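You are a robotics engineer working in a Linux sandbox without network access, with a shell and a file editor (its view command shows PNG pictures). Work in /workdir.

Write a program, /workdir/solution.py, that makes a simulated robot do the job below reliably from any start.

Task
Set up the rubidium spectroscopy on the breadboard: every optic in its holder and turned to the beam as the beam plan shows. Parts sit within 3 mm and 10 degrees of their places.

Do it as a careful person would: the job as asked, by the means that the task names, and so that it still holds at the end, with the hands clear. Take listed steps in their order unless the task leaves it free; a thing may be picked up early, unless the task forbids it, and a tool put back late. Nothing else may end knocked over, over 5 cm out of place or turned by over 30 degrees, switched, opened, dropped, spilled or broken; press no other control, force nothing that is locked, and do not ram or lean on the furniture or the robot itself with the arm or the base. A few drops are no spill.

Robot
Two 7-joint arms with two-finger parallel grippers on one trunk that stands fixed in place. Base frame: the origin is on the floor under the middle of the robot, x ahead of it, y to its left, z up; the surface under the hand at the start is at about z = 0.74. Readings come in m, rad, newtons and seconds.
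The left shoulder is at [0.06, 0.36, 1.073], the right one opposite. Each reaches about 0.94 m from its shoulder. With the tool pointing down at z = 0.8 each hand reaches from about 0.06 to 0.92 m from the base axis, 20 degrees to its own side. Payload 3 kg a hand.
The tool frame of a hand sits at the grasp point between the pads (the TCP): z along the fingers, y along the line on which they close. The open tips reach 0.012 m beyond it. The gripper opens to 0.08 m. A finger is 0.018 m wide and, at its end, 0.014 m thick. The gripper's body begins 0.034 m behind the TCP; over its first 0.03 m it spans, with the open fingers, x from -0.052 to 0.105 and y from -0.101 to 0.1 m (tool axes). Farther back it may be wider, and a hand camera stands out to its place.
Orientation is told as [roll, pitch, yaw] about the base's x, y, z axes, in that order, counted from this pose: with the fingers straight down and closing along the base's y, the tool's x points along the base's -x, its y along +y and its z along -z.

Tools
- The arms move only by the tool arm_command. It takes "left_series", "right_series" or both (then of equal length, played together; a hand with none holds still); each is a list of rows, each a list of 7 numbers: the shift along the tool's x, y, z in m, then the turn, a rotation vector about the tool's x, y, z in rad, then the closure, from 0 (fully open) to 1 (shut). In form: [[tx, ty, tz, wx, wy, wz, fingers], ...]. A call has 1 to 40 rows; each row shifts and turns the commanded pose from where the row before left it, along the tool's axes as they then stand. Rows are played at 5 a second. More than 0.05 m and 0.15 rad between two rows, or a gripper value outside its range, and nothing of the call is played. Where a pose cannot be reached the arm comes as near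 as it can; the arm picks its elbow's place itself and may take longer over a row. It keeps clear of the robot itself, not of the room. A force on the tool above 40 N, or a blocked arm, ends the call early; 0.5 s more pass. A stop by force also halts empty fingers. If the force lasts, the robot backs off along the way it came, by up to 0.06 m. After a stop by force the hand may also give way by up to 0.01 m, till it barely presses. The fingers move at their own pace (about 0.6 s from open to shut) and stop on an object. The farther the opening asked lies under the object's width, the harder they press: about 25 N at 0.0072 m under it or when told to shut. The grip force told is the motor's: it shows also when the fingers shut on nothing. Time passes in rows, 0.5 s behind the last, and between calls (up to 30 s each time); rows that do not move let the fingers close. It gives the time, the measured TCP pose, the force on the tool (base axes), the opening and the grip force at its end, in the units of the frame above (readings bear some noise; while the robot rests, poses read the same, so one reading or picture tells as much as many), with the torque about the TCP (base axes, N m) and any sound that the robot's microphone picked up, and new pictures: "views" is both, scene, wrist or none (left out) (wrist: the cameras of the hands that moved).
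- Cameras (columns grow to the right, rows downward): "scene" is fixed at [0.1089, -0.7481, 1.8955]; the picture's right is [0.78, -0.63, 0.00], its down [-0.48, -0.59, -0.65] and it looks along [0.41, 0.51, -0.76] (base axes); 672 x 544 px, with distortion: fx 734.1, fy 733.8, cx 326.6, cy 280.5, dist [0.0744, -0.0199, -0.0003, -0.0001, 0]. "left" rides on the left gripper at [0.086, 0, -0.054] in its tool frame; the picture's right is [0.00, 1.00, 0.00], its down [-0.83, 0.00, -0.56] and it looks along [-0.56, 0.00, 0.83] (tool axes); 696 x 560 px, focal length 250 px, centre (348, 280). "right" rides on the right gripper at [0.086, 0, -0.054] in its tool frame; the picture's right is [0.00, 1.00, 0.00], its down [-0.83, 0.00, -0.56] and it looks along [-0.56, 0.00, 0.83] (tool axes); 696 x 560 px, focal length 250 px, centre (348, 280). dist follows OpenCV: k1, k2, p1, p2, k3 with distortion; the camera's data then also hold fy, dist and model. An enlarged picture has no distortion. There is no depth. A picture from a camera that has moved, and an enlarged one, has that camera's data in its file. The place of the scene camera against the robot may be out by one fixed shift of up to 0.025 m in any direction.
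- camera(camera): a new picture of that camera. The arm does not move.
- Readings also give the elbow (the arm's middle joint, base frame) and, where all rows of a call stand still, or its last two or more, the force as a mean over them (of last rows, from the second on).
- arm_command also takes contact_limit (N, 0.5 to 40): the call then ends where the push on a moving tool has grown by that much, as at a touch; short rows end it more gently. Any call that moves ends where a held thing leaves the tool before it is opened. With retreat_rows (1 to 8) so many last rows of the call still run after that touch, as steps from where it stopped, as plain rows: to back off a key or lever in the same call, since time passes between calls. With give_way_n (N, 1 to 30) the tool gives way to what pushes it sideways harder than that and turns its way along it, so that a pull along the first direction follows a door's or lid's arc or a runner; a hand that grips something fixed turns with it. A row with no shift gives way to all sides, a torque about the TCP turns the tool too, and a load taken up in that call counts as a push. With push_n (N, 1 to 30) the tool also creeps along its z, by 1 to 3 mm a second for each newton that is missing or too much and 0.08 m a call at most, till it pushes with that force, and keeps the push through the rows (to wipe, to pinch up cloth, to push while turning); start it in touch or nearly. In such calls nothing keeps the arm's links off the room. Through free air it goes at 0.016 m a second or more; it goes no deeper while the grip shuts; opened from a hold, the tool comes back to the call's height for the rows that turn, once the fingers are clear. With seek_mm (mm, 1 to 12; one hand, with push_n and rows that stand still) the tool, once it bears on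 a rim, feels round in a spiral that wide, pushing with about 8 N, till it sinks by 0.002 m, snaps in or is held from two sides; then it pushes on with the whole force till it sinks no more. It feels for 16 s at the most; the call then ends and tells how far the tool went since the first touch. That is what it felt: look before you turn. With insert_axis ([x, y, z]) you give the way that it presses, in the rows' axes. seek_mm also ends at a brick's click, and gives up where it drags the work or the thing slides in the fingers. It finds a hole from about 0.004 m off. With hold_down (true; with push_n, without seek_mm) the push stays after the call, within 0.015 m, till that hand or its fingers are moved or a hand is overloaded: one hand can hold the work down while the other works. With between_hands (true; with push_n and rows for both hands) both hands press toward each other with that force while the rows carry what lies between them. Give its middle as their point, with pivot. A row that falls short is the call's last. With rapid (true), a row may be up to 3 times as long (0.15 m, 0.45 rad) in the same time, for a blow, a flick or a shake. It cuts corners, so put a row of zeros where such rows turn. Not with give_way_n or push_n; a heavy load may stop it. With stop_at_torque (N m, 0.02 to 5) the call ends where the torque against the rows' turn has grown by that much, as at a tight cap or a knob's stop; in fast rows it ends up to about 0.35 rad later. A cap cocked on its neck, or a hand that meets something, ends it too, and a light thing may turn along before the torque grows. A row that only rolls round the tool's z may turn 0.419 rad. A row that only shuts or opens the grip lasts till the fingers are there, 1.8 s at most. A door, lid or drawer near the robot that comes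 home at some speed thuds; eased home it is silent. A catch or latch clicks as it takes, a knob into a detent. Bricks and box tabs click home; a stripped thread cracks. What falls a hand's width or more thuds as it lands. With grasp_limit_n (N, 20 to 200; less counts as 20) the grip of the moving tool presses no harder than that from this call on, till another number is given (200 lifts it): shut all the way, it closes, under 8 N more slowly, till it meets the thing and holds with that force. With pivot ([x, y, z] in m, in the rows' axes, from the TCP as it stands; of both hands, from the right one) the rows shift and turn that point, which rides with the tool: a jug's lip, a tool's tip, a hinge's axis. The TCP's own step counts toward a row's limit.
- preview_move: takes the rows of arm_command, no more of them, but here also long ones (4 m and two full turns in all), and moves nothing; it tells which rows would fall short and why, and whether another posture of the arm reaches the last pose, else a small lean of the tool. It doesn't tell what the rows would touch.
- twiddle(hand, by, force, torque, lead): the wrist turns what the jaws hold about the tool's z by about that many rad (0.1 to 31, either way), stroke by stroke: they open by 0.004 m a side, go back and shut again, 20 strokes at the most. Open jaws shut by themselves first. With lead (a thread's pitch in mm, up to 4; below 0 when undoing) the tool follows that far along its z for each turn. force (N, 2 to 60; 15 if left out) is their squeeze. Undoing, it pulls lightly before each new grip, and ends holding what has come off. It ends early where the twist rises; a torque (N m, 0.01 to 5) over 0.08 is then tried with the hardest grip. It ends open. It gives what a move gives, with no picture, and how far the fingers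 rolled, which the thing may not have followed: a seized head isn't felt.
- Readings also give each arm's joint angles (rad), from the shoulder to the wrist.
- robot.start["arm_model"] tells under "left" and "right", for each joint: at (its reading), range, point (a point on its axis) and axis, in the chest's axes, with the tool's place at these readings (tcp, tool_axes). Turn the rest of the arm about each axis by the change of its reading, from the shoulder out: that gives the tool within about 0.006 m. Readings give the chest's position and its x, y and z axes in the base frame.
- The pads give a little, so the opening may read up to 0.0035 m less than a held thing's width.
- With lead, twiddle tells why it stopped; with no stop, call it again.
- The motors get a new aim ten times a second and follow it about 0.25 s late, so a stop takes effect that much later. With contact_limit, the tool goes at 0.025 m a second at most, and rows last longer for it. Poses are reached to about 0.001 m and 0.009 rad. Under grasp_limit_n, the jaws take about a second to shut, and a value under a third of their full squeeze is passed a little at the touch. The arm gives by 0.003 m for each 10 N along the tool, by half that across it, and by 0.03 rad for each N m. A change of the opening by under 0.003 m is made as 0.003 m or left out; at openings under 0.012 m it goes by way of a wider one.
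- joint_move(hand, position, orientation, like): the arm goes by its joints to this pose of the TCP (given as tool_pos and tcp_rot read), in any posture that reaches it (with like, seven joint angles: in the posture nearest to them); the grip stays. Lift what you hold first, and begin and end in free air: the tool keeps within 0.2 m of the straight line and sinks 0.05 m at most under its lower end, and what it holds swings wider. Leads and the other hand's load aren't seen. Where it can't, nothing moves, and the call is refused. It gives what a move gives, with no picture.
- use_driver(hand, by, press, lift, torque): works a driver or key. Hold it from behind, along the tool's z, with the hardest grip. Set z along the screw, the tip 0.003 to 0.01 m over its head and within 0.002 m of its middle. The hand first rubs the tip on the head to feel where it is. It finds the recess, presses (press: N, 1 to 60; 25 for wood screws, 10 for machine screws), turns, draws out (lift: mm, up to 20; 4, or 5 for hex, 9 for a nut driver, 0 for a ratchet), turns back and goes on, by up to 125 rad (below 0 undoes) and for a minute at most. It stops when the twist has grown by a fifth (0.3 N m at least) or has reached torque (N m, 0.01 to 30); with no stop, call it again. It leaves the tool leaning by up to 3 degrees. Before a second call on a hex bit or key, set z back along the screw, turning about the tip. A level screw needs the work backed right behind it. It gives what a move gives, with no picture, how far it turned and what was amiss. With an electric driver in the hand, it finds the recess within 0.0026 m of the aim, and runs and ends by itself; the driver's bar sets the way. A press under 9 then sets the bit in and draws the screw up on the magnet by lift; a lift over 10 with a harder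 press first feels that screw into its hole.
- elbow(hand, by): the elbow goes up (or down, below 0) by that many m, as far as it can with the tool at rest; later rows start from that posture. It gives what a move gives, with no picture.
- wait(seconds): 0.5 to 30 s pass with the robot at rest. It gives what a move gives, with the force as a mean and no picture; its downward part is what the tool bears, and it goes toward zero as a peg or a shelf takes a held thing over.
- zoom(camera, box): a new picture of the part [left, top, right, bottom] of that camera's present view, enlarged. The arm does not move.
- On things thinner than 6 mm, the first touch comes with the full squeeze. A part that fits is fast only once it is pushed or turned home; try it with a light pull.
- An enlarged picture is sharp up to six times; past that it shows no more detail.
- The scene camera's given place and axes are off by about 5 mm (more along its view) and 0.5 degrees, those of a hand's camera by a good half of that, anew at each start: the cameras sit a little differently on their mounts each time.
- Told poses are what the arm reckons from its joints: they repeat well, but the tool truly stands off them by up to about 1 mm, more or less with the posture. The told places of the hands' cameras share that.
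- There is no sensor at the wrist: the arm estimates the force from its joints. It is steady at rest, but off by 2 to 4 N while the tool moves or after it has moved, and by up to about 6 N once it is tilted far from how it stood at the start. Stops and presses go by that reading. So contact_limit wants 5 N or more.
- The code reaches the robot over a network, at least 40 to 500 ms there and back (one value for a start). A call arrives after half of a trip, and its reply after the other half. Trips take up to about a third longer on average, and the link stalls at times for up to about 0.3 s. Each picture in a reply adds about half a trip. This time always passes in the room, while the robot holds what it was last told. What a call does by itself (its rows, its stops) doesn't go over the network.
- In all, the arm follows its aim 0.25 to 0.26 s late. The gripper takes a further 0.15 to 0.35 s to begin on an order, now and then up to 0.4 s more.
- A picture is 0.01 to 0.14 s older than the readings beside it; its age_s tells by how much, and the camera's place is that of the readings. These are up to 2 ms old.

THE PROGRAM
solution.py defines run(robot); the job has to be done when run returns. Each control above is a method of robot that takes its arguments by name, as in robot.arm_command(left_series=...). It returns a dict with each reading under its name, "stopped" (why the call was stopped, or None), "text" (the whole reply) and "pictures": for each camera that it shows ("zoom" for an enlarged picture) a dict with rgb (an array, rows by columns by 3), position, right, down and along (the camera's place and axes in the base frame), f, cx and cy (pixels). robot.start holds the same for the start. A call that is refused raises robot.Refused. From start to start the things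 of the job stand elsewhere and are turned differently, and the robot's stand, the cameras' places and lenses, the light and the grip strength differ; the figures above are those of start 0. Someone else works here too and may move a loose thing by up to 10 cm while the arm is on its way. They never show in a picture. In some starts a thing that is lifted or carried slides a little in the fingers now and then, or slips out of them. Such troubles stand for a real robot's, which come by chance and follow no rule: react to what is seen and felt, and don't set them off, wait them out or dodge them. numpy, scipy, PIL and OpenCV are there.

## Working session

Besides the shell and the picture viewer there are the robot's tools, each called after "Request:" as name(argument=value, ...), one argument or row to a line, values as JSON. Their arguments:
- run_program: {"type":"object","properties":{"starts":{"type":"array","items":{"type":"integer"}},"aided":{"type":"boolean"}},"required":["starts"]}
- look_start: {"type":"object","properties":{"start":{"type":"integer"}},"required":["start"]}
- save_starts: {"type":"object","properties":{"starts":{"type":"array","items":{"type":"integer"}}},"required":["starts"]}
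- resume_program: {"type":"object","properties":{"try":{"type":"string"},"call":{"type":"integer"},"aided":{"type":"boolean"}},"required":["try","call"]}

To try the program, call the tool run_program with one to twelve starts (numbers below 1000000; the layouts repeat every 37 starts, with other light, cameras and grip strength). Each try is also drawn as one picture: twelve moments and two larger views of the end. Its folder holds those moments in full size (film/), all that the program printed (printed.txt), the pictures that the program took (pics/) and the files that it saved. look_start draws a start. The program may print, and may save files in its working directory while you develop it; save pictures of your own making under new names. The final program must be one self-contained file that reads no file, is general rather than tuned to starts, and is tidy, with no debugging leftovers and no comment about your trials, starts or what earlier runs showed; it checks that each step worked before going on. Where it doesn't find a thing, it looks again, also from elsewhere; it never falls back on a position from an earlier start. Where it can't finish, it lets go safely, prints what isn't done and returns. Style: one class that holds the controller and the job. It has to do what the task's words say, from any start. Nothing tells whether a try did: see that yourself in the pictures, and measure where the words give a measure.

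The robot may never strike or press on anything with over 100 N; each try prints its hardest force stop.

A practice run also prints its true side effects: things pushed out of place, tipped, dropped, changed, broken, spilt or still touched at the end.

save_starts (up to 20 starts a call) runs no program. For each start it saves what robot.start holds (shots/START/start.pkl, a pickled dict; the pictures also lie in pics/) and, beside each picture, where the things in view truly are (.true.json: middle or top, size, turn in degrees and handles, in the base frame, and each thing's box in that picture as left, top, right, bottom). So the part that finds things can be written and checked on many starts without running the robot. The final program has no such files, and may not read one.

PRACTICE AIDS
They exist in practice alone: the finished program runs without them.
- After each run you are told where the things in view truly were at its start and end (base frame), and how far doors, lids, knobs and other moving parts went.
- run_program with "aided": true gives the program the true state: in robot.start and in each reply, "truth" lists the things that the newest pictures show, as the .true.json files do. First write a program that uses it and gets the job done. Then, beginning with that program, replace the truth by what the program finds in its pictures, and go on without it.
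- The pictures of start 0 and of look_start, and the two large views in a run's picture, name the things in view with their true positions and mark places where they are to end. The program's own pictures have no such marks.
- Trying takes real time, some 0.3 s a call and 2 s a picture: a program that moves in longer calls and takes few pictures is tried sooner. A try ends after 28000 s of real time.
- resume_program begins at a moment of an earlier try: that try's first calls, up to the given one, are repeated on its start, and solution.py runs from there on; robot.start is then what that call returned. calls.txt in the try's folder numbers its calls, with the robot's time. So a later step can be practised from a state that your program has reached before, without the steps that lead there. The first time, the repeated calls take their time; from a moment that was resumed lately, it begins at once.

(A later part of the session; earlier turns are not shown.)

```bash
cd /workdir; cat src/e_job.py
```

```text
# ---------------------------------------------------------------- the job

LIMITS = (2.2, 3.6, 5.5, 12)
# The limits of cost and the stages of goals with which a move is sought, in turn.
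ESCALATION = (*product(LIMITS[:2], range(2)), *product(LIMITS[2:], range(3)), (LIMITS[-1], 3))
MOST_MOVES, MOVES_EACH, MOST_TOURS = 80, 7, 9
LOW_OPTICS = ('cube', 'cell')
ROWS = (0,) * 4 + (1,) * 7 + (2,) * 3
# Survey stations of the left camera (x, y from the board's middle, yaw); the right camera takes their mirror image.
STATIONS = ((-0.22, 0.42, 0), (-0.22, 0.12, 0), (0, 0.12, 0), (0, 0.10, 80), (0, 0.42, 0), (0, 0.52, -80),
            (0, 0.24, -80))
SEARCH_ORDER = ('collimator', 'photodiode', 'yellow waveplate', 'lens', 'cube', 'filter', 'blue waveplate', 'cell',
                'mirror', 'dump', 'iris')


class SpectroscopyBuilder:
    """Drives the two arms and keeps track of what stands where."""

    def __init__(self, robot):
        self.robot, self.readings = robot, robot.start
        self.arms = [self.describe_arm(side) for side in SIDES]
        self.board, self.furniture, self.holders, self.seats = None, [], [], []
        self.parts, self.vouched, self.routes, self.tours = [], [], {}, 0
        self.failed, self.refused, self.trails = [], [], []

    # ------------------------------------------------------------ controller

    def describe_arm(self, side):
        name = SIDES[side]
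        model = self.readings['arm_model'][name]
        chest = frame(self.readings['chest position'], np.array(self.readings['chest axes']).T)
        arm = Record(side=side, name=name, chest=chest, at=np.array(model['at']), limits=np.array(model['range']),
                     points=np.array(model['point']), axes=unit(np.array(model['axis'])),
                     tool_at_start=frame(model['tcp'], np.array(model['tool_axes']).T),
                     shoulder=carry(chest, np.array(model['point'][0])),
                     rest=frame((0.33, side * 0.58, 1.1), DOWN), mount=np.eye(4), closure=0.0, load=None, hold=None)
        arm.aim = self.tool(arm)
        arm.lens = inverse(arm.aim) @ develop(self.readings['pictures'][name], arm.mount, []).told
        return arm

    def tool(self, arm):
        axes = Rotation.from_euler('xyz', self.readings[arm.name + '_tcp_rot']).as_matrix() @ DOWN
        return frame(self.readings[arm.name + '_tool_pos'], axes)

    def gap(self, arm):
        return self.readings[arm.name + '_finger_gap']

    @staticmethod
    def rows_through(poses, closure, stride=0.048, twist=0.145):
        """Rows that lead from the first pose through the others."""
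        rows = []
        for start, end in zip(poses, poses[1:]):
            step = inverse(start) @ end
            turning = turn_of(axes_of(step))
            count = int(max(length(place(step)) / stride, length(turning) / twist)) + 1
            rows += [[*map(float, turn(-turning * k / count) @ place(step) / count), *map(float, turning / count),
                      closure] for k in range(count)]
        return rows

    def follow(self, arm, poses, stride=0.048, **options):
        """Moves the tool through the poses; tells whether it came to the last."""
        rows = self.rows_through([arm.aim, *poses], arm.closure, stride)
        for first in range(0, len(rows), 40):
            self.readings = self.robot.arm_command(**{arm.name + '_series': rows[first:first + 40]}, views='none',
                                                   **options)
            if self.readings['stopped']:
                break
        off = inverse(poses[-1]) @ self.tool(arm)
        shift, twist = place(off), turn_of(axes_of(off))
        drift = 0.015 * length(place(poses[-1]) - place(arm.aim))
        if self.readings['stopped'] or length(shift) > 0.004 + drift or length(twist) > 0.04:
            arm.aim = self.tool(arm)
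            return False
        trust = 0.3 if len(rows) > 3 else 0.0
        strayed = drift > MM and length(shift) > 0.002
        arm.aim = poses[-1] @ frame(shift * (0.7 if strayed else trust), turn(twist * trust))
        return True

    def set_gap(self, arm, gap):
        arm.closure = float(np.clip(1 - gap / FULL_GAP, 0, 1))
        return self.follow(arm, [arm.aim])

    def lifted(self, arm, tools):
        """The poses raised as far as needed for the hand, the wrist and the load to pass over everything."""
        corners = np.concatenate([one.corners for one in (*HAND, FINGERS[1][0], FINGERS[-1][0])])
        corners = np.r_[corners, corners[-16:] + Y * FULL_GAP / 2, corners[-16:] - Y * FULL_GAP / 2, WRIST_RIM]
        if arm.load:
            corners = np.r_[corners, carry(arm.hold, arm.load.body.corners)]
        return frame(Z * np.maximum(CLEAR_HEIGHT - carry(tools, corners)[..., 2].min(-1), 0)[..., None]) @ tools

    def route(self, arm, start, goal):
        """Poses from one raised pose to another that keep off the cards."""
        start, goal, cards = bearing(arm, start), bearing(arm, goal), self.cards()
        for bow in np.arange(0, 0.2, 0.03):
            span = goal - start
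            count = int(max((length(span[:3]) + 3 * bow) / 0.046, length(span[3:]) / 0.135)) + 1
            share = np.arange(1, count + 1)[:, None] / count
            back = bow * np.minimum(1, 4 * np.minimum(share, 1 - share))
            poses = self.lifted(arm, frame(-X * back) @ tool_at(start + span * share))
            load = carry(poses @ arm.hold, arm.load.body.corners) if arm.load else place(poses)
            if hand_clear(cards, poses[:-1], FULL_GAP * (1 - arm.closure)).all() and above(cards, load).min() > 0:
                break
        return list(poses)

    def skimmed(self, arm, tools):
        """The poses at the heights at which the hand and its load pass safely over just what is under them."""
        heights, body = relief([*self.fixtures(), *self.resting()], 0.016), arm.load.body
        room = headroom(heights, tools, self.gap(arm), carry(arm.hold, np.r_[body.corners, body.skin[::4, :3]]))
        rises = np.maximum(0.012 - room, CLEAR_HEIGHT - carry(tools, WRIST_RIM)[..., 2].min(-1))
        return frame(Z * rises[..., None]) @ tools

    def from_edge(self, points):
        """How far in the points are from the table's front and side edges."""
        x, y, _ = np.moveaxis(carry(inverse(self.board.pose), points), -1, 0)
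        front, side, _ = TABLE.corners.min(0)
        return np.minimum(x - front, -np.abs(y) - side)

    def hazard(self, arm, tools):
        """How bad a fall of the load from each pose would be: the higher and the nearer the table's edge, the worse."""
        corners = carry(tools @ arm.hold, arm.load.body.corners)
        fall = corners[..., 2].min(-1) - TABLE_TOP
        return fall * np.exp(-self.from_edge(corners.mean(-2)) / (0.06 + fall))

    def low_route(self, arm, goal):
        """Poses that take a load to the place above a pose, low over the bench and well in from its edges."""
        start, end = bearing(arm, arm.aim), bearing(arm, goal)
        pulls = (np.array([0.3, 0.8])[:, None, None] * (about(Z, np.arange(0, 360, 45)) @ X)).reshape(-1, 3)
        first, last = np.array(list(product(np.pad(pulls, ((1, 0), (0, 4))), repeat=2))).swapaxes(0, 1)[:, :, None]
        share = np.linspace(0, 1, 241)[:, None]
        curves = start + (end - start) * share ** 2 * (3 - 2 * share) \
            + share * (1 - share) * (first * (1 - share) + last * share)
        steps = np.diff(curves, axis=1, prepend=curves[:, :1])
        rows = np.maximum(length(steps[..., :3]) / 0.024, length(steps[..., 3:]) / 0.135).cumsum(1)
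        tools = self.skimmed(arm, tool_at(curves[:, ::12]))
        hazards, wound = self.hazard(arm, tools), np.abs(bearing(arm, tools) - curves[:, ::12])[..., 6].max(1)
        best = np.argmin(hazards.max(1) + hazards.mean(1) + 0.0004 * rows[:, -1] + wound
                         + np.maximum(stretch(arm, tools) - 0.68, 0).sum(1))
        marks = np.linspace(0, rows[best, -1], 4 * int(rows[best, -1]) + 5)
        tools = self.skimmed(arm, tool_at(np.array([np.interp(marks, rows[best], one) for one in curves[best].T]).T))
        levels = maximum_filter(tools[:, 2, 3], 9)
        tools[:, 2, 3] = np.minimum(np.maximum.accumulate(levels), np.maximum.accumulate(levels[::-1])[::-1])
        return list(tools[::4])

    def rise(self, arm, top=None):
        """Straight up, slowly at first, to a pose or to where the hand and its load clear everything."""
        top = self.lifted(arm, arm.aim) if top is None else top
        climb = top[2, 3] - arm.aim[2, 3]
        if climb < 0.002:
            return True
        slow = [frame(Z * height) @ arm.aim for height in (0.003, 0.008, 0.015, 0.024, 0.036) if height < climb]
        return self.follow(arm, [*slow, top], 0.025)

    def free_hand(self, arm):
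        """Rises, and opens the fingers wide unless they hold something."""
        self.rise(arm)
        if arm.closure > 0 and not arm.load:
            self.set_gap(arm, FULL_GAP)

    def travel(self, arm, goal, low=False):
        """Up, and over everything to the place above a pose. The other arm makes room first."""
        for other in self.arms:
            if other is not arm and length(place(other.aim) - place(other.rest)) > 0.05:
                self.retire(other)
        if low:
            top, *poses = self.low_route(arm, goal)
            return self.rise(arm, top) and self.follow(arm, poses)
        return self.rise(arm) and self.follow(arm, self.route(arm, arm.aim, self.lifted(arm, goal)))

    def retire(self, arm):
        self.rise(arm)
        if not self.follow(arm, self.route(arm, arm.aim, arm.rest)):
            self.untangle(arm)

    def untangle(self, arm):
        """Brings an arm that fell short of its aim, or has wound itself up, back to a plain posture."""
        self.rise(arm)
        self.follow(arm, [frame(Z * max(1.05 - arm.aim[2, 3], 0) - X * 0.05) @ arm.aim])
        try:
            self.readings = self.robot.joint_move(hand=arm.name, position=[float(v) for v in place(arm.rest)],
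                                                  orientation=[0.0, 0.0, 0.0], like=[float(v) for v in arm.at])
        except self.robot.Refused:
            pass
        arm.aim = self.tool(arm)

    def get_ready(self, arm):
        """Frees the hand, and unwinds a shoulder that has turned far round."""
        self.free_hand(arm)
        if abs(self.readings[arm.name + '_joint angles'][0]) > 1.9:
            self.untangle(arm)

    def in_reach(self, arm, tools):
        """Asks the robot whether the arm can go down to each of the poses in turn."""
        poses = [arm.aim]
        for tool in tools:
            top = self.lifted(arm, tool)
            way = self.route(arm, self.lifted(arm, poses[-1]), top)
            poses += [*way[3::4], top, tool, top]
        try:
            reply = self.robot.preview_move(**{arm.name + '_series': self.rows_through(poses, arm.closure, 1, 1)[:40]})
        except self.robot.Refused:
            return True
        return 'every row is in reach' in reply['text']

    def come_over(self, arm, tool, low=False):
        """Travels to the place above a pose; tells whether the arm, as it then stands, has room to go down to it."""
        if not self.travel(arm, tool, low):
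            return False
        joints = postures(arm, tool[None], self.readings[arm.name + '_joint angles'])[0]
        return wrist_clear(arm, joints, relief([*self.fixtures(), *self.resting()]))[0]

    # ------------------------------------------------------------ looking

    def fixtures(self):
        return [self.board, *self.furniture]

    def cards(self):
        return relief([thing for thing in self.furniture if thing.body is CARD])

    def resting(self, *but):
        """The optics that are known and not in a hand."""
        but = (*but, *(arm.load for arm in self.arms))
        return [part for part in self.parts if all(part is not other for other in but)]

    def forget(self, *parts):
        self.parts = [part for part in self.parts if all(part is not other for other in parts)]

    def view_of(self, arm, picture):
        tool = develop(picture, arm.mount, []).told @ inverse(arm.lens)
        blockers = [(tool @ frame(Y * side * self.gap(arm) / 2), FINGERS[side]) for side in SIDES] + [(tool, [PALM])]
        view = develop(picture, arm.mount, blockers)
        view.side, view.tool, view.past_hand = arm.side, tool, view.open
        if arm.load:
            view.open = develop(picture, arm.mount, [*blockers, (tool @ arm.hold, arm.load.body.solids)]).open
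        if self.furniture:
            explain(view, [Record(body=TABLE, pose=self.board.pose), *self.fixtures()])
        return view

    def picture(self, arm):
        return self.view_of(arm, self.robot.camera(camera=arm.name)['pictures'][arm.name])

    def close_up(self, arm, points):
        """An enlarged picture that shows the points."""
        first = self.robot.start['pictures'][arm.name]
        size = np.array(first['rgb'].shape[1::-1])
        camera = Record(pose=self.tool(arm) @ arm.lens @ arm.mount, f=first['f'], centre=(first['cx'], first['cy']))
        pixels = project(camera, points)[0]
        half = size / 2 * np.clip((np.ptp(pixels, axis=0) / size).max() * 1.25, 0.3, 0.9)
        middle = np.clip((pixels.min(0) + pixels.max(0)) / 2, half, size - half)
        reply = self.robot.zoom(camera=arm.name, box=[int(v) for v in (*(middle - half), *(middle + half))])
        return self.view_of(arm, reply['pictures']['zoom'])

    def look_at(self, arm, point, eyes, towards):
        """A picture of a point from a side other than the given eyes', with the hand near the given pose."""
        yaw, ahead, aside = np.array(list(product(np.arange(0, 360, 20), (0.02, 0.07, 0.12, 0.18),
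                                                  (-0.1, -0.05, 0, 0.05, 0.1)))).T
        axes = about(Z, yaw) @ DOWN
        offset = np.c_[ahead - place(CAMERA)[0], aside, np.zeros(len(yaw))]
        tools = frame(np.r_[point[:2], CLEAR_HEIGHT + 0.035] + (axes @ offset[..., None])[..., 0], axes)
        sights = unit(place(tools @ CAMERA) - point)
        apart = np.abs(bearing(arm, tools) - bearing(arm, towards))
        cost = 8 * length(place(tools @ CAMERA) - point) + 0.5 * apart[:, 6] + length(apart[:, :3]) + 2 * np.abs(aside)
        for eye in eyes:
            cost += 4 * np.maximum(0.7 - np.arccos(np.clip(sights @ unit(eye - point), -1, 1)), 0)
        heights = relief(self.furniture, 0.01)
        cost += strain(arm, tools, heights) + np.where(hand_clear(heights, tools, FULL_GAP), 0, np.inf)
        if np.isfinite(cost.min()) and not self.travel(arm, tools[cost.argmin()]):
            self.untangle(arm)
        return self.picture(arm)

    def look_round(self, point, count=3):
        arm, views = min(self.arms, key=lambda arm: length(arm.shoulder - point) - 9 * bool(arm.load)), []
        for _ in range(count):
            views.append(self.look_at(arm, point, [place(view.pose) for view in views], arm.aim))
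        return views

    def tour(self, middle, shift=(0, 0)):
        """Pictures of the whole bench from both hands."""
        views, self.tours = [], self.tours + 1
        for arm in self.arms:
            self.free_hand(arm)
            for x, y, yaw in STATIONS:
                axes = about(Z, arm.side * yaw) @ DOWN
                spot = np.r_[middle[:2] + shift + (x, arm.side * y), 1.02] - axes @ place(CAMERA)
                out = (spot - arm.shoulder) * (1, 1, 0)
                if not self.travel(arm, frame(spot - unit(out) * max(length(out) - 0.77, 0), axes)):
                    self.untangle(arm)
                views.append(self.picture(arm))
        return views

    def survey(self):
        """Finds the board, the furniture and the optics, and calibrates the hand cameras on the board's holes."""
        views = [self.view_of(arm, self.robot.start['pictures'][arm.name]) for arm in self.arms]
        board = find_board(views)[0]
        for _ in range(3):
            views = self.tour(place(board))
            board, mounts, agreeing = calibrate(views, find_board(views)[0])
            if agreeing > 150 and length(place(find_board(views)[0]) - place(board)) < 0.005:
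                break
        else:
            raise RuntimeError('the breadboard was not found')
        for arm in self.arms:
            arm.mount = mounts[arm.side]
        self.board = Record(body=BOARD, pose=board)
        self.take_stock(views)

    def take_stock(self, views):
        """Brings everything up to date from the pictures of a tour."""
        self.furnish(find_furniture(views, self.board.pose))
        for view in views:
            explain(view, [Record(body=TABLE, pose=self.board.pose), *self.fixtures()])
        self.update(views, place(self.board.pose), 2.0)

    def missing(self):
        kinds = [kind for kind, *_ in PLAN]
        for part in self.parts:
            kinds.remove(part.kind)
        return sorted(kinds, key=SEARCH_ORDER.index)

    def clues(self, part, views):
        near = best_views(views, carry(part.pose, part.body.head))
        return [evidence(view, part.kind, self.resting(part)) for view in near]

    def doubted(self, part, clues):
        """Do the pictures speak against an optic being where it is thought to be?"""
        moved = improve(part.kind, part.pose, clues, (0.006, 0.006, 0, 0, 0, 0.3), 0.002)
        here, there = rate(part.kind, np.array([part.pose, moved]), clues, 0.002)
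        shift = length(carry(moved, part.body.corners) - carry(part.pose, part.body.corners)).max()
        return here < -0.08 or (there > here + 0.15 and shift > 0.004)

    def refit(self, part, views):
        """Fits an optic anew to the views; tells whether they bear it out."""
        clues = self.clues(part, views)
        sighting = resolve(part.kind, part.pose, clues)
        there = sighting.score + sighting.support > 0.33 and not self.doubted(sighting, clues)
        if there:
            part.pose = sighting.pose
        return there

    def update(self, views, point, radius):
        """Fits the optics round a point anew, checks the others and searches for all that are not where they were."""
        gone = []
        for part in self.resting():
            centre, clues = carry(part.pose, part.body.centre), self.clues(part, views)
            if len(clues) > 1 and (not self.refit(part, views) if length((centre - point)[:2]) < radius
                                   else self.doubted(part, clues)):
                gone.append(part)
        self.forget(*gone)
        for strict in (True, False):
            for kind in self.missing():
                self.find(kind, views, [carry(part.pose, part.body.head) for part in gone if part.kind == kind], strict)

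    def find(self, kind, views, hints, strict):
        """Searches the views for one optic of a kind, and notes it."""
        xs = self.board.pose[0, 3] + np.arange(-0.22, 0.36, 0.004)
        ys = self.board.pose[1, 3] + np.arange(-0.62, 0.62, 0.004)
        clues = [evidence(view, kind, self.resting()) for view in views]
        count = {'mirror': 5, 'dump': 8, 'iris': 10}.get(kind, 3)
        spots = [*hot_spots(kind, clues, xs, ys, count, self.cards()), *hints]
        sighting = search(kind, spots, clues, self.fixtures(), self.resting(), self.seats, strict)
        if sighting:
            sighting.moved, sighting.handy, sighting.stuck = 0, None, None
            self.parts.append(sighting)

    def look_again(self, points, everywhere=False):
        """Looks for the missing and the doubted optics round the points, then if need be on the whole bench."""
        for point in points:
            views = self.look_round(point, 4)
            for stand in self.furniture:
                if stand.body is not CARD and length((place(stand.pose) - point)[:2]) < 0.2:
                    stand.pose = refine(stand.body, stand.pose, views, (0.005, 0.005, 1e-4, 1e-3, 1e-3, 0.05))[0]
            self.furnish(self.furniture)
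            self.update(views, point, 0.13)
        for again in (False, True):
            if (self.missing() or (everywhere and not again)) and self.tours < MOST_TOURS:
                self.take_stock(self.tour(place(self.board.pose), (-0.06, 0.05) if self.tours % 2 else (0, 0)))
        self.vouched = [part for part in self.resting()
                        if any(length(carry(part.pose, part.body.centre) - point) < 0.03 for point in points)]

    def surprises(self, views, point, *but):
        """Checks the things round a point in new pictures; gives the places of those that have moved."""
        places = []
        for part in self.resting(*but, *self.vouched):
            centre = carry(part.pose, part.body.centre)
            clues = self.clues(part, views) if length(centre - point) < 0.22 else []
            if clues and self.doubted(part, clues):
                places.append(centre)
        return places

    # ------------------------------------------------------------ planning

    def furnish(self, furniture):
        """Notes the stands and cards, and lists the holders of the plan in its order and the stands' sockets."""
        self.furniture, self.holders = furniture, []
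        for (kind, x, y, degrees), row in zip(PLAN, ROWS):
            pose = self.board.pose @ frame(np.array([x, y, 63 if kind == 'cell' else 6]) * MM, about(Z, degrees))
            self.holders.append(Record(kind=kind, row=row, pose=pose, body=SHAPES[kind],
                                       form=SEATS['cradle' if kind == 'cell' else 'holder']))
        sockets = [Record(kind=None, pose=stand.pose @ frame(np.array([x, y, 11]) * MM), form=SEATS['socket'])
                   for stand in furniture if stand.body is not CARD for x, y in SOCKETS[stand.side]]
        self.seats = self.holders + sockets

    @staticmethod
    def targets(kind, seat, any_turn=False):
        """The poses that an optic may have in a seat."""
        if kind == 'cell':
            turns = (about(Z, [0, 180])[:, None] @ about(X, [0, -15, 15, -30, 30])).reshape(-1, 3, 3)
        else:
            turns = about(Z, np.arange(0, 360, 30) if any_turn else [0, 180] if kind in TWO_WAYS else [0])
        return [Record(pose=seat.pose @ frame(axes=axes), seat=seat, cost=0.5 * (any_turn and bool(seat.kind)))
                for axes in turns]

    @staticmethod
    def is_level(kind, pose):
        return abs(pose[2, 0]) < 0.07 if kind == 'cell' else pose[2, 2] > 0.99

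    def sits_in(self, part, seat):
        return length(place(part.pose) - place(seat.pose)) < 0.003 and self.is_level(part.kind, part.pose)

    def is_placed(self, part, seat):
        along = (inverse(seat.pose) @ part.pose)[0, 0]
        return part.kind == seat.kind and self.sits_in(part, seat) \
            and (abs(along) if part.kind in TWO_WAYS else along) > np.cos(np.radians(5))

    def open_jobs(self):
        """The optics that are not yet in place, each with its holder, in the plan's order."""
        seats = [seat for seat in self.holders if not any(self.is_placed(p, seat) for p in self.parts)]
        loose = [part for part in self.parts if not any(self.is_placed(part, seat) for seat in self.holders)]
        if not (seats and loose):
            return []
        cost = [[length(place(part.pose) - place(seat.pose)) ** 2 - self.sits_in(part, seat)
                 + 100 * (part.kind != seat.kind) for part in loose] for seat in seats]
        return [(loose[j], seats[i]) for i, j in zip(*linear_sum_assignment(cost)) if loose[j].kind == seats[i].kind]
```

```bash
cd /workdir; cat src/f_steps.py
```

```text
    @staticmethod
    def among(noted, arm, tools):
        """Which poses are close to one that has been noted for the arm."""
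        near = np.zeros(tools.shape[:-2], bool)
        for side, pose in noted:
            if side == arm.side:
                alike = (axes_of(tools) * axes_of(pose)).sum((-1, -2)) > 2.95
                near |= alike & (length(place(tools) - place(pose)) < 0.012)
        return near

    def spare_targets(self, part):
        """The poses in which an optic can wait: the cell on a flat top, the others in any socket or holder."""
        if part.kind == 'cell':
            return self.floor_targets(part, 20)
        return [target for seat in self.seats if seat.kind != 'cell' and not self.sits_in(part, seat)
                for target in self.targets(part.kind, seat, True)]

    def free_patches(self, part, most):
        """Free patches of the table or the board, each with a cost for being near an edge or near another optic."""
        heights, steps = relief([*self.fixtures(), *self.resting(part)]), np.arange(-0.05, 0.051, 0.005)
        disc = grid_over(steps, steps, 0.0).reshape(-1, 3)
        spots = carry(self.board.pose, grid_over(np.arange(-0.12, 0.18, 0.01), np.arange(-0.53, 0.54, 0.01), 0.0))
        spots = spots.reshape(-1, 3) * (1, 1, 0)
        levels = -above(heights, spots[:, None] + disc[length(disc) < 0.051])
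        spots[:, 2] = levels.min(1) - MM
        spots = spots[np.ptp(levels, axis=1) < MM]
        costs = 2 * np.exp(-self.from_edge(spots) / 0.07)
        costs += 0.5 * np.any([length((spots - carry(other.pose, other.body.head))[:, :2]) < 0.1
                               for other in self.resting(part)], 0)
        apart, patches = length(spots - place(part.pose)), []
        while len(patches) < most and (apart > 0.04).any():
            best = np.argmax(np.minimum(apart, 0.2) - 0.1 * costs + (apart > 0.04))
            patches.append((spots[best], costs[best] - costs.min()))
            apart = np.minimum(apart, length(spots - spots[best]))
        return patches

    def floor_targets(self, part, most, ranks=6):
        """Poses in which an optic can be laid down on a free patch, in the steadiest of its ways to lie."""
        middle = (part.body.corners.min(0) + part.body.corners.max(0)) / 2
        ways = [frame(-carry(way, middle) * (1, 1, 0)) @ way for way in resting_ways(part.kind) if way[2, 2] > -0.2]
        twins = frame(axes=about(Z, [0, 180] if part.kind in TWO_WAYS and part.kind != 'cell' else [0]))
        return [Record(pose=unrolled(part.kind, frame(spot, about(Z, degrees)) @ twin), seat=None,
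                       cost=cost + 0.6 * rank)
                for spot, cost in self.free_patches(part, most) for rank, way in enumerate(ways[:ranks])
                for twin in way @ twins for degrees in range(0, 360, 45)]

    def strain(self, arm, tools, heights):
        """As the function of that name, but infinite also where the arm has refused."""
        costs, hopeful = np.full(len(tools), np.inf), stretch(arm, tools) < FULL_STRETCH
        hopeful &= ~self.among(self.refused, arm, tools)
        if hopeful.any():
            costs[hopeful] = strain(arm, tools[hopeful], heights)
        return costs

    def rough_costs(self, arms, starts, ends, heights):
        """What each arm, target and approach costs at least; starts is None for an optic that is already held."""
        costs = []
        for arm in arms:
            fine = (lean_of(ends) < 1.2) & (stretch(arm, ends) < FULL_STRETCH) & ~self.among(self.refused, arm, ends)
            taking = 0 if starts is None else 1.2 * lean_of(starts) ** 2 + self.strain(arm, starts, heights)
            costs.append(np.where(fine, 0.6 * lean_of(ends) ** 2, np.inf) + taking)
        return np.array(costs)

    def moves(self, part, targets, others, limit, pose=None, arms=None, ways=None):
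        """Yields the best move of an optic to each target that can be had within the limit, the cheapest first."""
        pose, arms = part.pose if pose is None else pose, arms or self.arms
        held, things = any(arm.load is part for arm in arms), [*self.fixtures(), *others]
        ways = [way for way in ways or approaches(part.kind)
                if way.dislike < limit and (held or lean_of(pose @ way.pose) < 1.1)]
        optics, skin = relief(others, floor=0.0), part.body.skin[::2]
        outer = np.r_[part.body.corners, skin[:, :3]]
        targets = [target for target in targets if above(optics, carry(target.pose, outer)).min() > 0]
        buried = not held and above(optics, carry(pose, skin[:, :3] - 0.004 * skin[:, 3:6])).min() < 0
        if buried or not (targets and ways):
            return
        tight, roomy = relief(things, -0.0012) - 0.002 if held else relief(things), relief(things, 0.003)
        at_start, at_end = (relief([*things, Record(body=part.body, pose=pose)]), tight, roomy), (tight, tight, roomy)
        middles = np.array([way.pose for way in ways]) @ frame(-Z * (0 if held else 0.004))
        poses = np.array([target.pose for target in targets])
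        rough = self.rough_costs(arms, None if held else pose @ middles, poses[:, None] @ middles, tight)
        snug = above(relief(others, 0.003, 0.0), carry(poses, outer)).min(1) < 0
        rough += (snug + [target.cost for target in targets])[:, None]
        least, bar = np.array([way.dislike for way in ways], float), np.full(len(targets), float(limit))
        queue, taking, best = np.argwhere(rough < limit), {}, {}
        while len(queue):
            ahead = rough[tuple(queue.T)] + least[queue[:, 2]]
            for goal in sorted(best, key=bar.take):
                if bar[goal] <= ahead.min() + 0.15:
                    bar[goal] = -np.inf
                    yield best.pop(goal)
            hopeful = ahead < bar[queue[:, 1]]
            batch, queue = np.split(queue[hopeful][np.argsort(ahead[hopeful], kind='stable')], [60])
            for index, arm in enumerate(arms):
                _, goals, sides = batch[batch[:, 0] == index].T
                bases = rough[index, goals, sides] + self.strain(arm, poses[goals] @ middles[sides], tight)
                for goal, side, base in zip(goals, sides, bases):
                    way = with_holds(ways[side], part.body)
                    if side not in taking:
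                        taking[side] = way.costs + (0 if held else hand_costs(at_start, pose, way))
                        least[side] = taking[side].min(initial=np.inf)
                    cost, hold = best_hold(at_end, poses[goal], way, base + taking[side], bar[goal])
                    if cost < bar[goal]:
                        bar[goal], best[goal] = cost, Record(cost=cost, part=part, arm=arm, target=targets[goal],
                                                             way=way, hold=way.holds[hold], gap=way.gaps[hold])
        yield from sorted(best.values(), key=lambda move: move.cost)

    def best_move(self, part, targets, others, limit, **options):
        return next(self.moves(part, targets, others, limit, **options), None)

    def finished_before(self, seat):
        """The optics that may already stand in their holders when the seat's turn comes."""
        return [other for other in self.holders if other.row <= seat.row and other is not seat]

    def goals(self, part, seat, stage):
        """Where an optic may go: 0 its holder, 1 seats that lead to that, 2 places to lie that lead to those, 3 any."""
        def lies_alike(target):
            return abs(target.pose[2, :3] @ part.pose[2, :3]) > 0.97

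        if stage == 0:
            return self.targets(part.kind, seat)
        if (id(part), stage) not in self.routes:
            earlier = self.finished_before(seat)
            if stage == 1:
                found = [(move.target, move.cost)
                         for move in self.moves(part, self.spare_targets(part), earlier, 6, seat.pose)]
            elif stage == 2:
                onward = [(target, self.best_move(part, nearest(self.goals(part, seat, 1), target, 12), earlier, 5,
                                                  pose=target.pose))
                          for target in self.floor_targets(part, 6, max(2, part.moved)) if part.kind != 'cell']
                found = [(target, target.cost + move.cost + 0.5 * part.moved * lies_alike(target))
                         for target, move in onward if move]
            else:
                found = [(target, target.cost + 3 * lies_alike(target)) for target in self.floor_targets(part, 8)]
            self.routes[id(part), stage] = [Record(pose=target.pose, seat=target.seat, cost=cost)
                                            for target, cost in found]
        return self.routes[id(part), stage]

    def in_the_way(self, part, possible, spots, limit):
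        """The fewest optics round the spots that have to go before something is possible among the others."""
        def apart(job):
            return min(length((carry(job[0].pose, job[0].body.head) - spot)[:2]) for spot in spots)

        def frees(jobs):
            return jobs and possible(self.resting(part, *(other for other, _ in jobs)))

        jobs = self.open_jobs()
        if limit == LIMITS[-1]:
            jobs += [(other, seat) for other, seat in product(self.parts, self.holders) if self.is_placed(other, seat)]
        blockers = sorted((job for job in jobs if job[0] is not part and apart(job) < 0.3), key=apart)
        if not frees(blockers):
            return []
        for job in blockers[::-1]:
            fewer = [other for other in blockers if other is not job]
            blockers = fewer if frees(fewer) else blockers
        return blockers

    def making_room(self, part, possible, spots, limit, depth):
        """A move that takes away one of the optics that are in the way, round an optic or the spots."""
        spots = [carry(part.pose, part.body.centre), *spots]
        for blocker, seat in self.in_the_way(part, possible, spots, limit):
            for stage in (1, 2) if limit > LIMITS[1] else (1,):
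                aside = [target for target in self.goals(blocker, seat, stage)
                         if min(length((place(target.pose) - spot)[:2]) for spot in spots) > 0.12]
                move = blocker.moved < MOVES_EACH and self.towards(blocker, aside, limit, depth - 1)
                if move:
                    return move
        return None

    def towards(self, part, targets, limit, depth):
        """A move that brings an optic to one of the targets, or that clears its way."""
        move = self.best_move(part, targets, self.resting(part), limit)
        if move or not (depth and targets):
            return move
        spots = [place(targets[0].pose)] * all(target.seat is targets[0].seat for target in targets)
        return self.making_room(part, partial(self.best_move, part, targets, limit=limit), spots, limit, depth)

    def can_grip(self, part, pose, others, limit):
        return bool(self.best_move(part, [Record(pose=pose, seat=None, cost=0.0)], others, limit, pose=pose))

    def is_handy(self, part, seat):
        """Will an optic stay put, and still be easy to take when its turn comes?"""
        if part.handy is not part.pose and self.is_level(part.kind, part.pose) \
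                and self.can_grip(part, part.pose, self.finished_before(seat), LIMITS[0]):
            part.handy = part.pose
        return part.handy is part.pose

    def free_slides(self, part, others):
        """The level shifts by which an optic can slide freely to somewhere new, those into the open first."""
        things, centre = [*self.fixtures(), *others], carry(part.pose, part.body.centre)
        heights, skin = relief(things, -0.003), carry(part.pose, part.body.skin[:, :3]) + Z * 2 * MM
        directions = about(Z, np.arange(0, 360, 15)) @ X
        if part.kind == 'cell':
            directions = directions[np.abs(directions @ part.pose[:3, 0]) > 0.85]
        shifts = directions[:, None] * np.arange(0, 0.11, 0.005)[:, None]
        met = (above(heights, skin + shifts[..., None, :]) < 0).sum(2)
        shifts = shifts[:, 4::3][np.logical_and.accumulate(met <= met[0, 0] + 2, 1)[:, 4::3]]
        for kind, trail in self.trails:
            if kind == part.kind:
                shifts = shifts[length(centre + shifts[:, None] - trail).min(1) > 0.015]
        steps = np.arange(-0.08, 0.081, 0.005)
        around = grid_over(steps, steps, 0.0).reshape(-1, 3)
        rises = skin[:, 2].min() - centre[2] + above(heights, centre + shifts[:, None] + around)
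        crowding = np.minimum(np.abs(rises), 0.06) @ np.exp(-(length(around) / 0.05) ** 2) / 3
        away = length(centre + shifts - place(self.board.pose) + 0.1 * X)
        return shifts[np.argsort(crowding + 2 * away + 1.5 * length(shifts))]

    def presses_on(self, part, others):
        """The arms and poses with which the shut fingers can press on an optic's head or post, the easiest first."""
        heights, own = relief([*self.fixtures(), *others], MM), relief([part], -0.002, 0.0)
        yaw, lean = np.array(list(product(np.arange(0, 360, 15), (0, -15, 15, -30, 30, -45, 45)))).T
        axes = about(Z, yaw) @ DOWN @ about(Y, lean)
        tips = np.outer(np.sign(axes[:, 2, 0].round(3)), -0.009 * X) + 0.012 * Z
        fingertips = np.concatenate([lattice(FINGERS[side][0], 0.003) for side in SIDES])
        middle = np.array(GRIPS[part.kind][0][0]) * MM
        options = []
        for spot in (middle, 0.025 * X, -0.025 * X) if part.kind == 'cell' else (middle, 0.026 * Z, 0.012 * Z):
            tools = frame(carry(part.pose, spot), axes) @ frame(-tips)
            tools[:, 2, 3] -= above(own, carry(tools, fingertips)).min(1)
            tools = tools[hand_clear(heights, tools, 0) & hand_clear(own, frame(Z * MM) @ tools, 0)]
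            for arm in self.arms:
                costs = self.strain(arm, tools, heights) + lean_of(tools) + 40 * length(spot - middle)
                options += [(cost, arm, tool) for cost, tool in zip(costs, tools) if cost < np.inf]
        return [option[1:] for option in sorted(options, key=lambda option: option[0])]

    def drags(self, part, others):
        """Yields the ways to draw an optic along with the fingertips pressed on its top, those into the open first."""
        heights, presses = relief([*self.fixtures(), *others], MM), self.presses_on(part, others)
        for shift in self.free_slides(part, others) if presses else ():
            for arm, tool in presses:
                path = frame(np.linspace(0, 1, 12)[:, None] * shift) @ tool
                if hand_clear(heights, path, 0).all() and self.strain(arm, path[-1:], heights) < np.inf:
                    yield Record(part=part, arm=arm, tool=tool, shift=shift, way=None)
                    break

    def drag_for(self, part):
        """A drag for an optic that can't be gripped, if possible to where it can be, or a move that makes room."""
        first = None
        for drag in islice(self.drags(part, self.resting(part)), 16):
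            if self.can_grip(part, frame(drag.shift) @ part.pose, self.resting(part), LIMITS[1]):
                return drag
            first = first or drag
        return first or self.making_room(part, lambda others: any(self.drags(part, others)), [], LIMITS[-1], 2)

    def next_move(self):
        """The next thing to do. Optics that would get walled in are taken first, then the leaflet's rows in order."""
        self.routes = {}
        jobs = [(part, seat) for part, seat in self.open_jobs()
                if part.moved < MOVES_EACH and part.stuck is not part.pose]
        jobs.sort(key=lambda job: job[0].kind not in LOW_OPTICS)
        rows = sorted({seat.row for _, seat in jobs})
        early = [(part, seat) for part, seat in jobs if not self.is_handy(part, seat)
                 and not any(self.sits_in(part, other) for other in self.seats)]
        for group in (early, *([job for job in jobs if job[1].row == row] for row in rows)):
            for (limit, stage), depth, (part, seat) in product(ESCALATION, (0, 2), group):
                if part.stuck is not part.pose and (stage or seat.row == rows[0] or group is not early):
                    move = self.towards(part, self.goals(part, seat, stage), limit, depth)
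                    if move:
                        return move
            for part, _ in group:
                move = part.stuck is not part.pose and self.drag_for(part)
                if move:
                    return move
                part.stuck = part.pose
        return None
```

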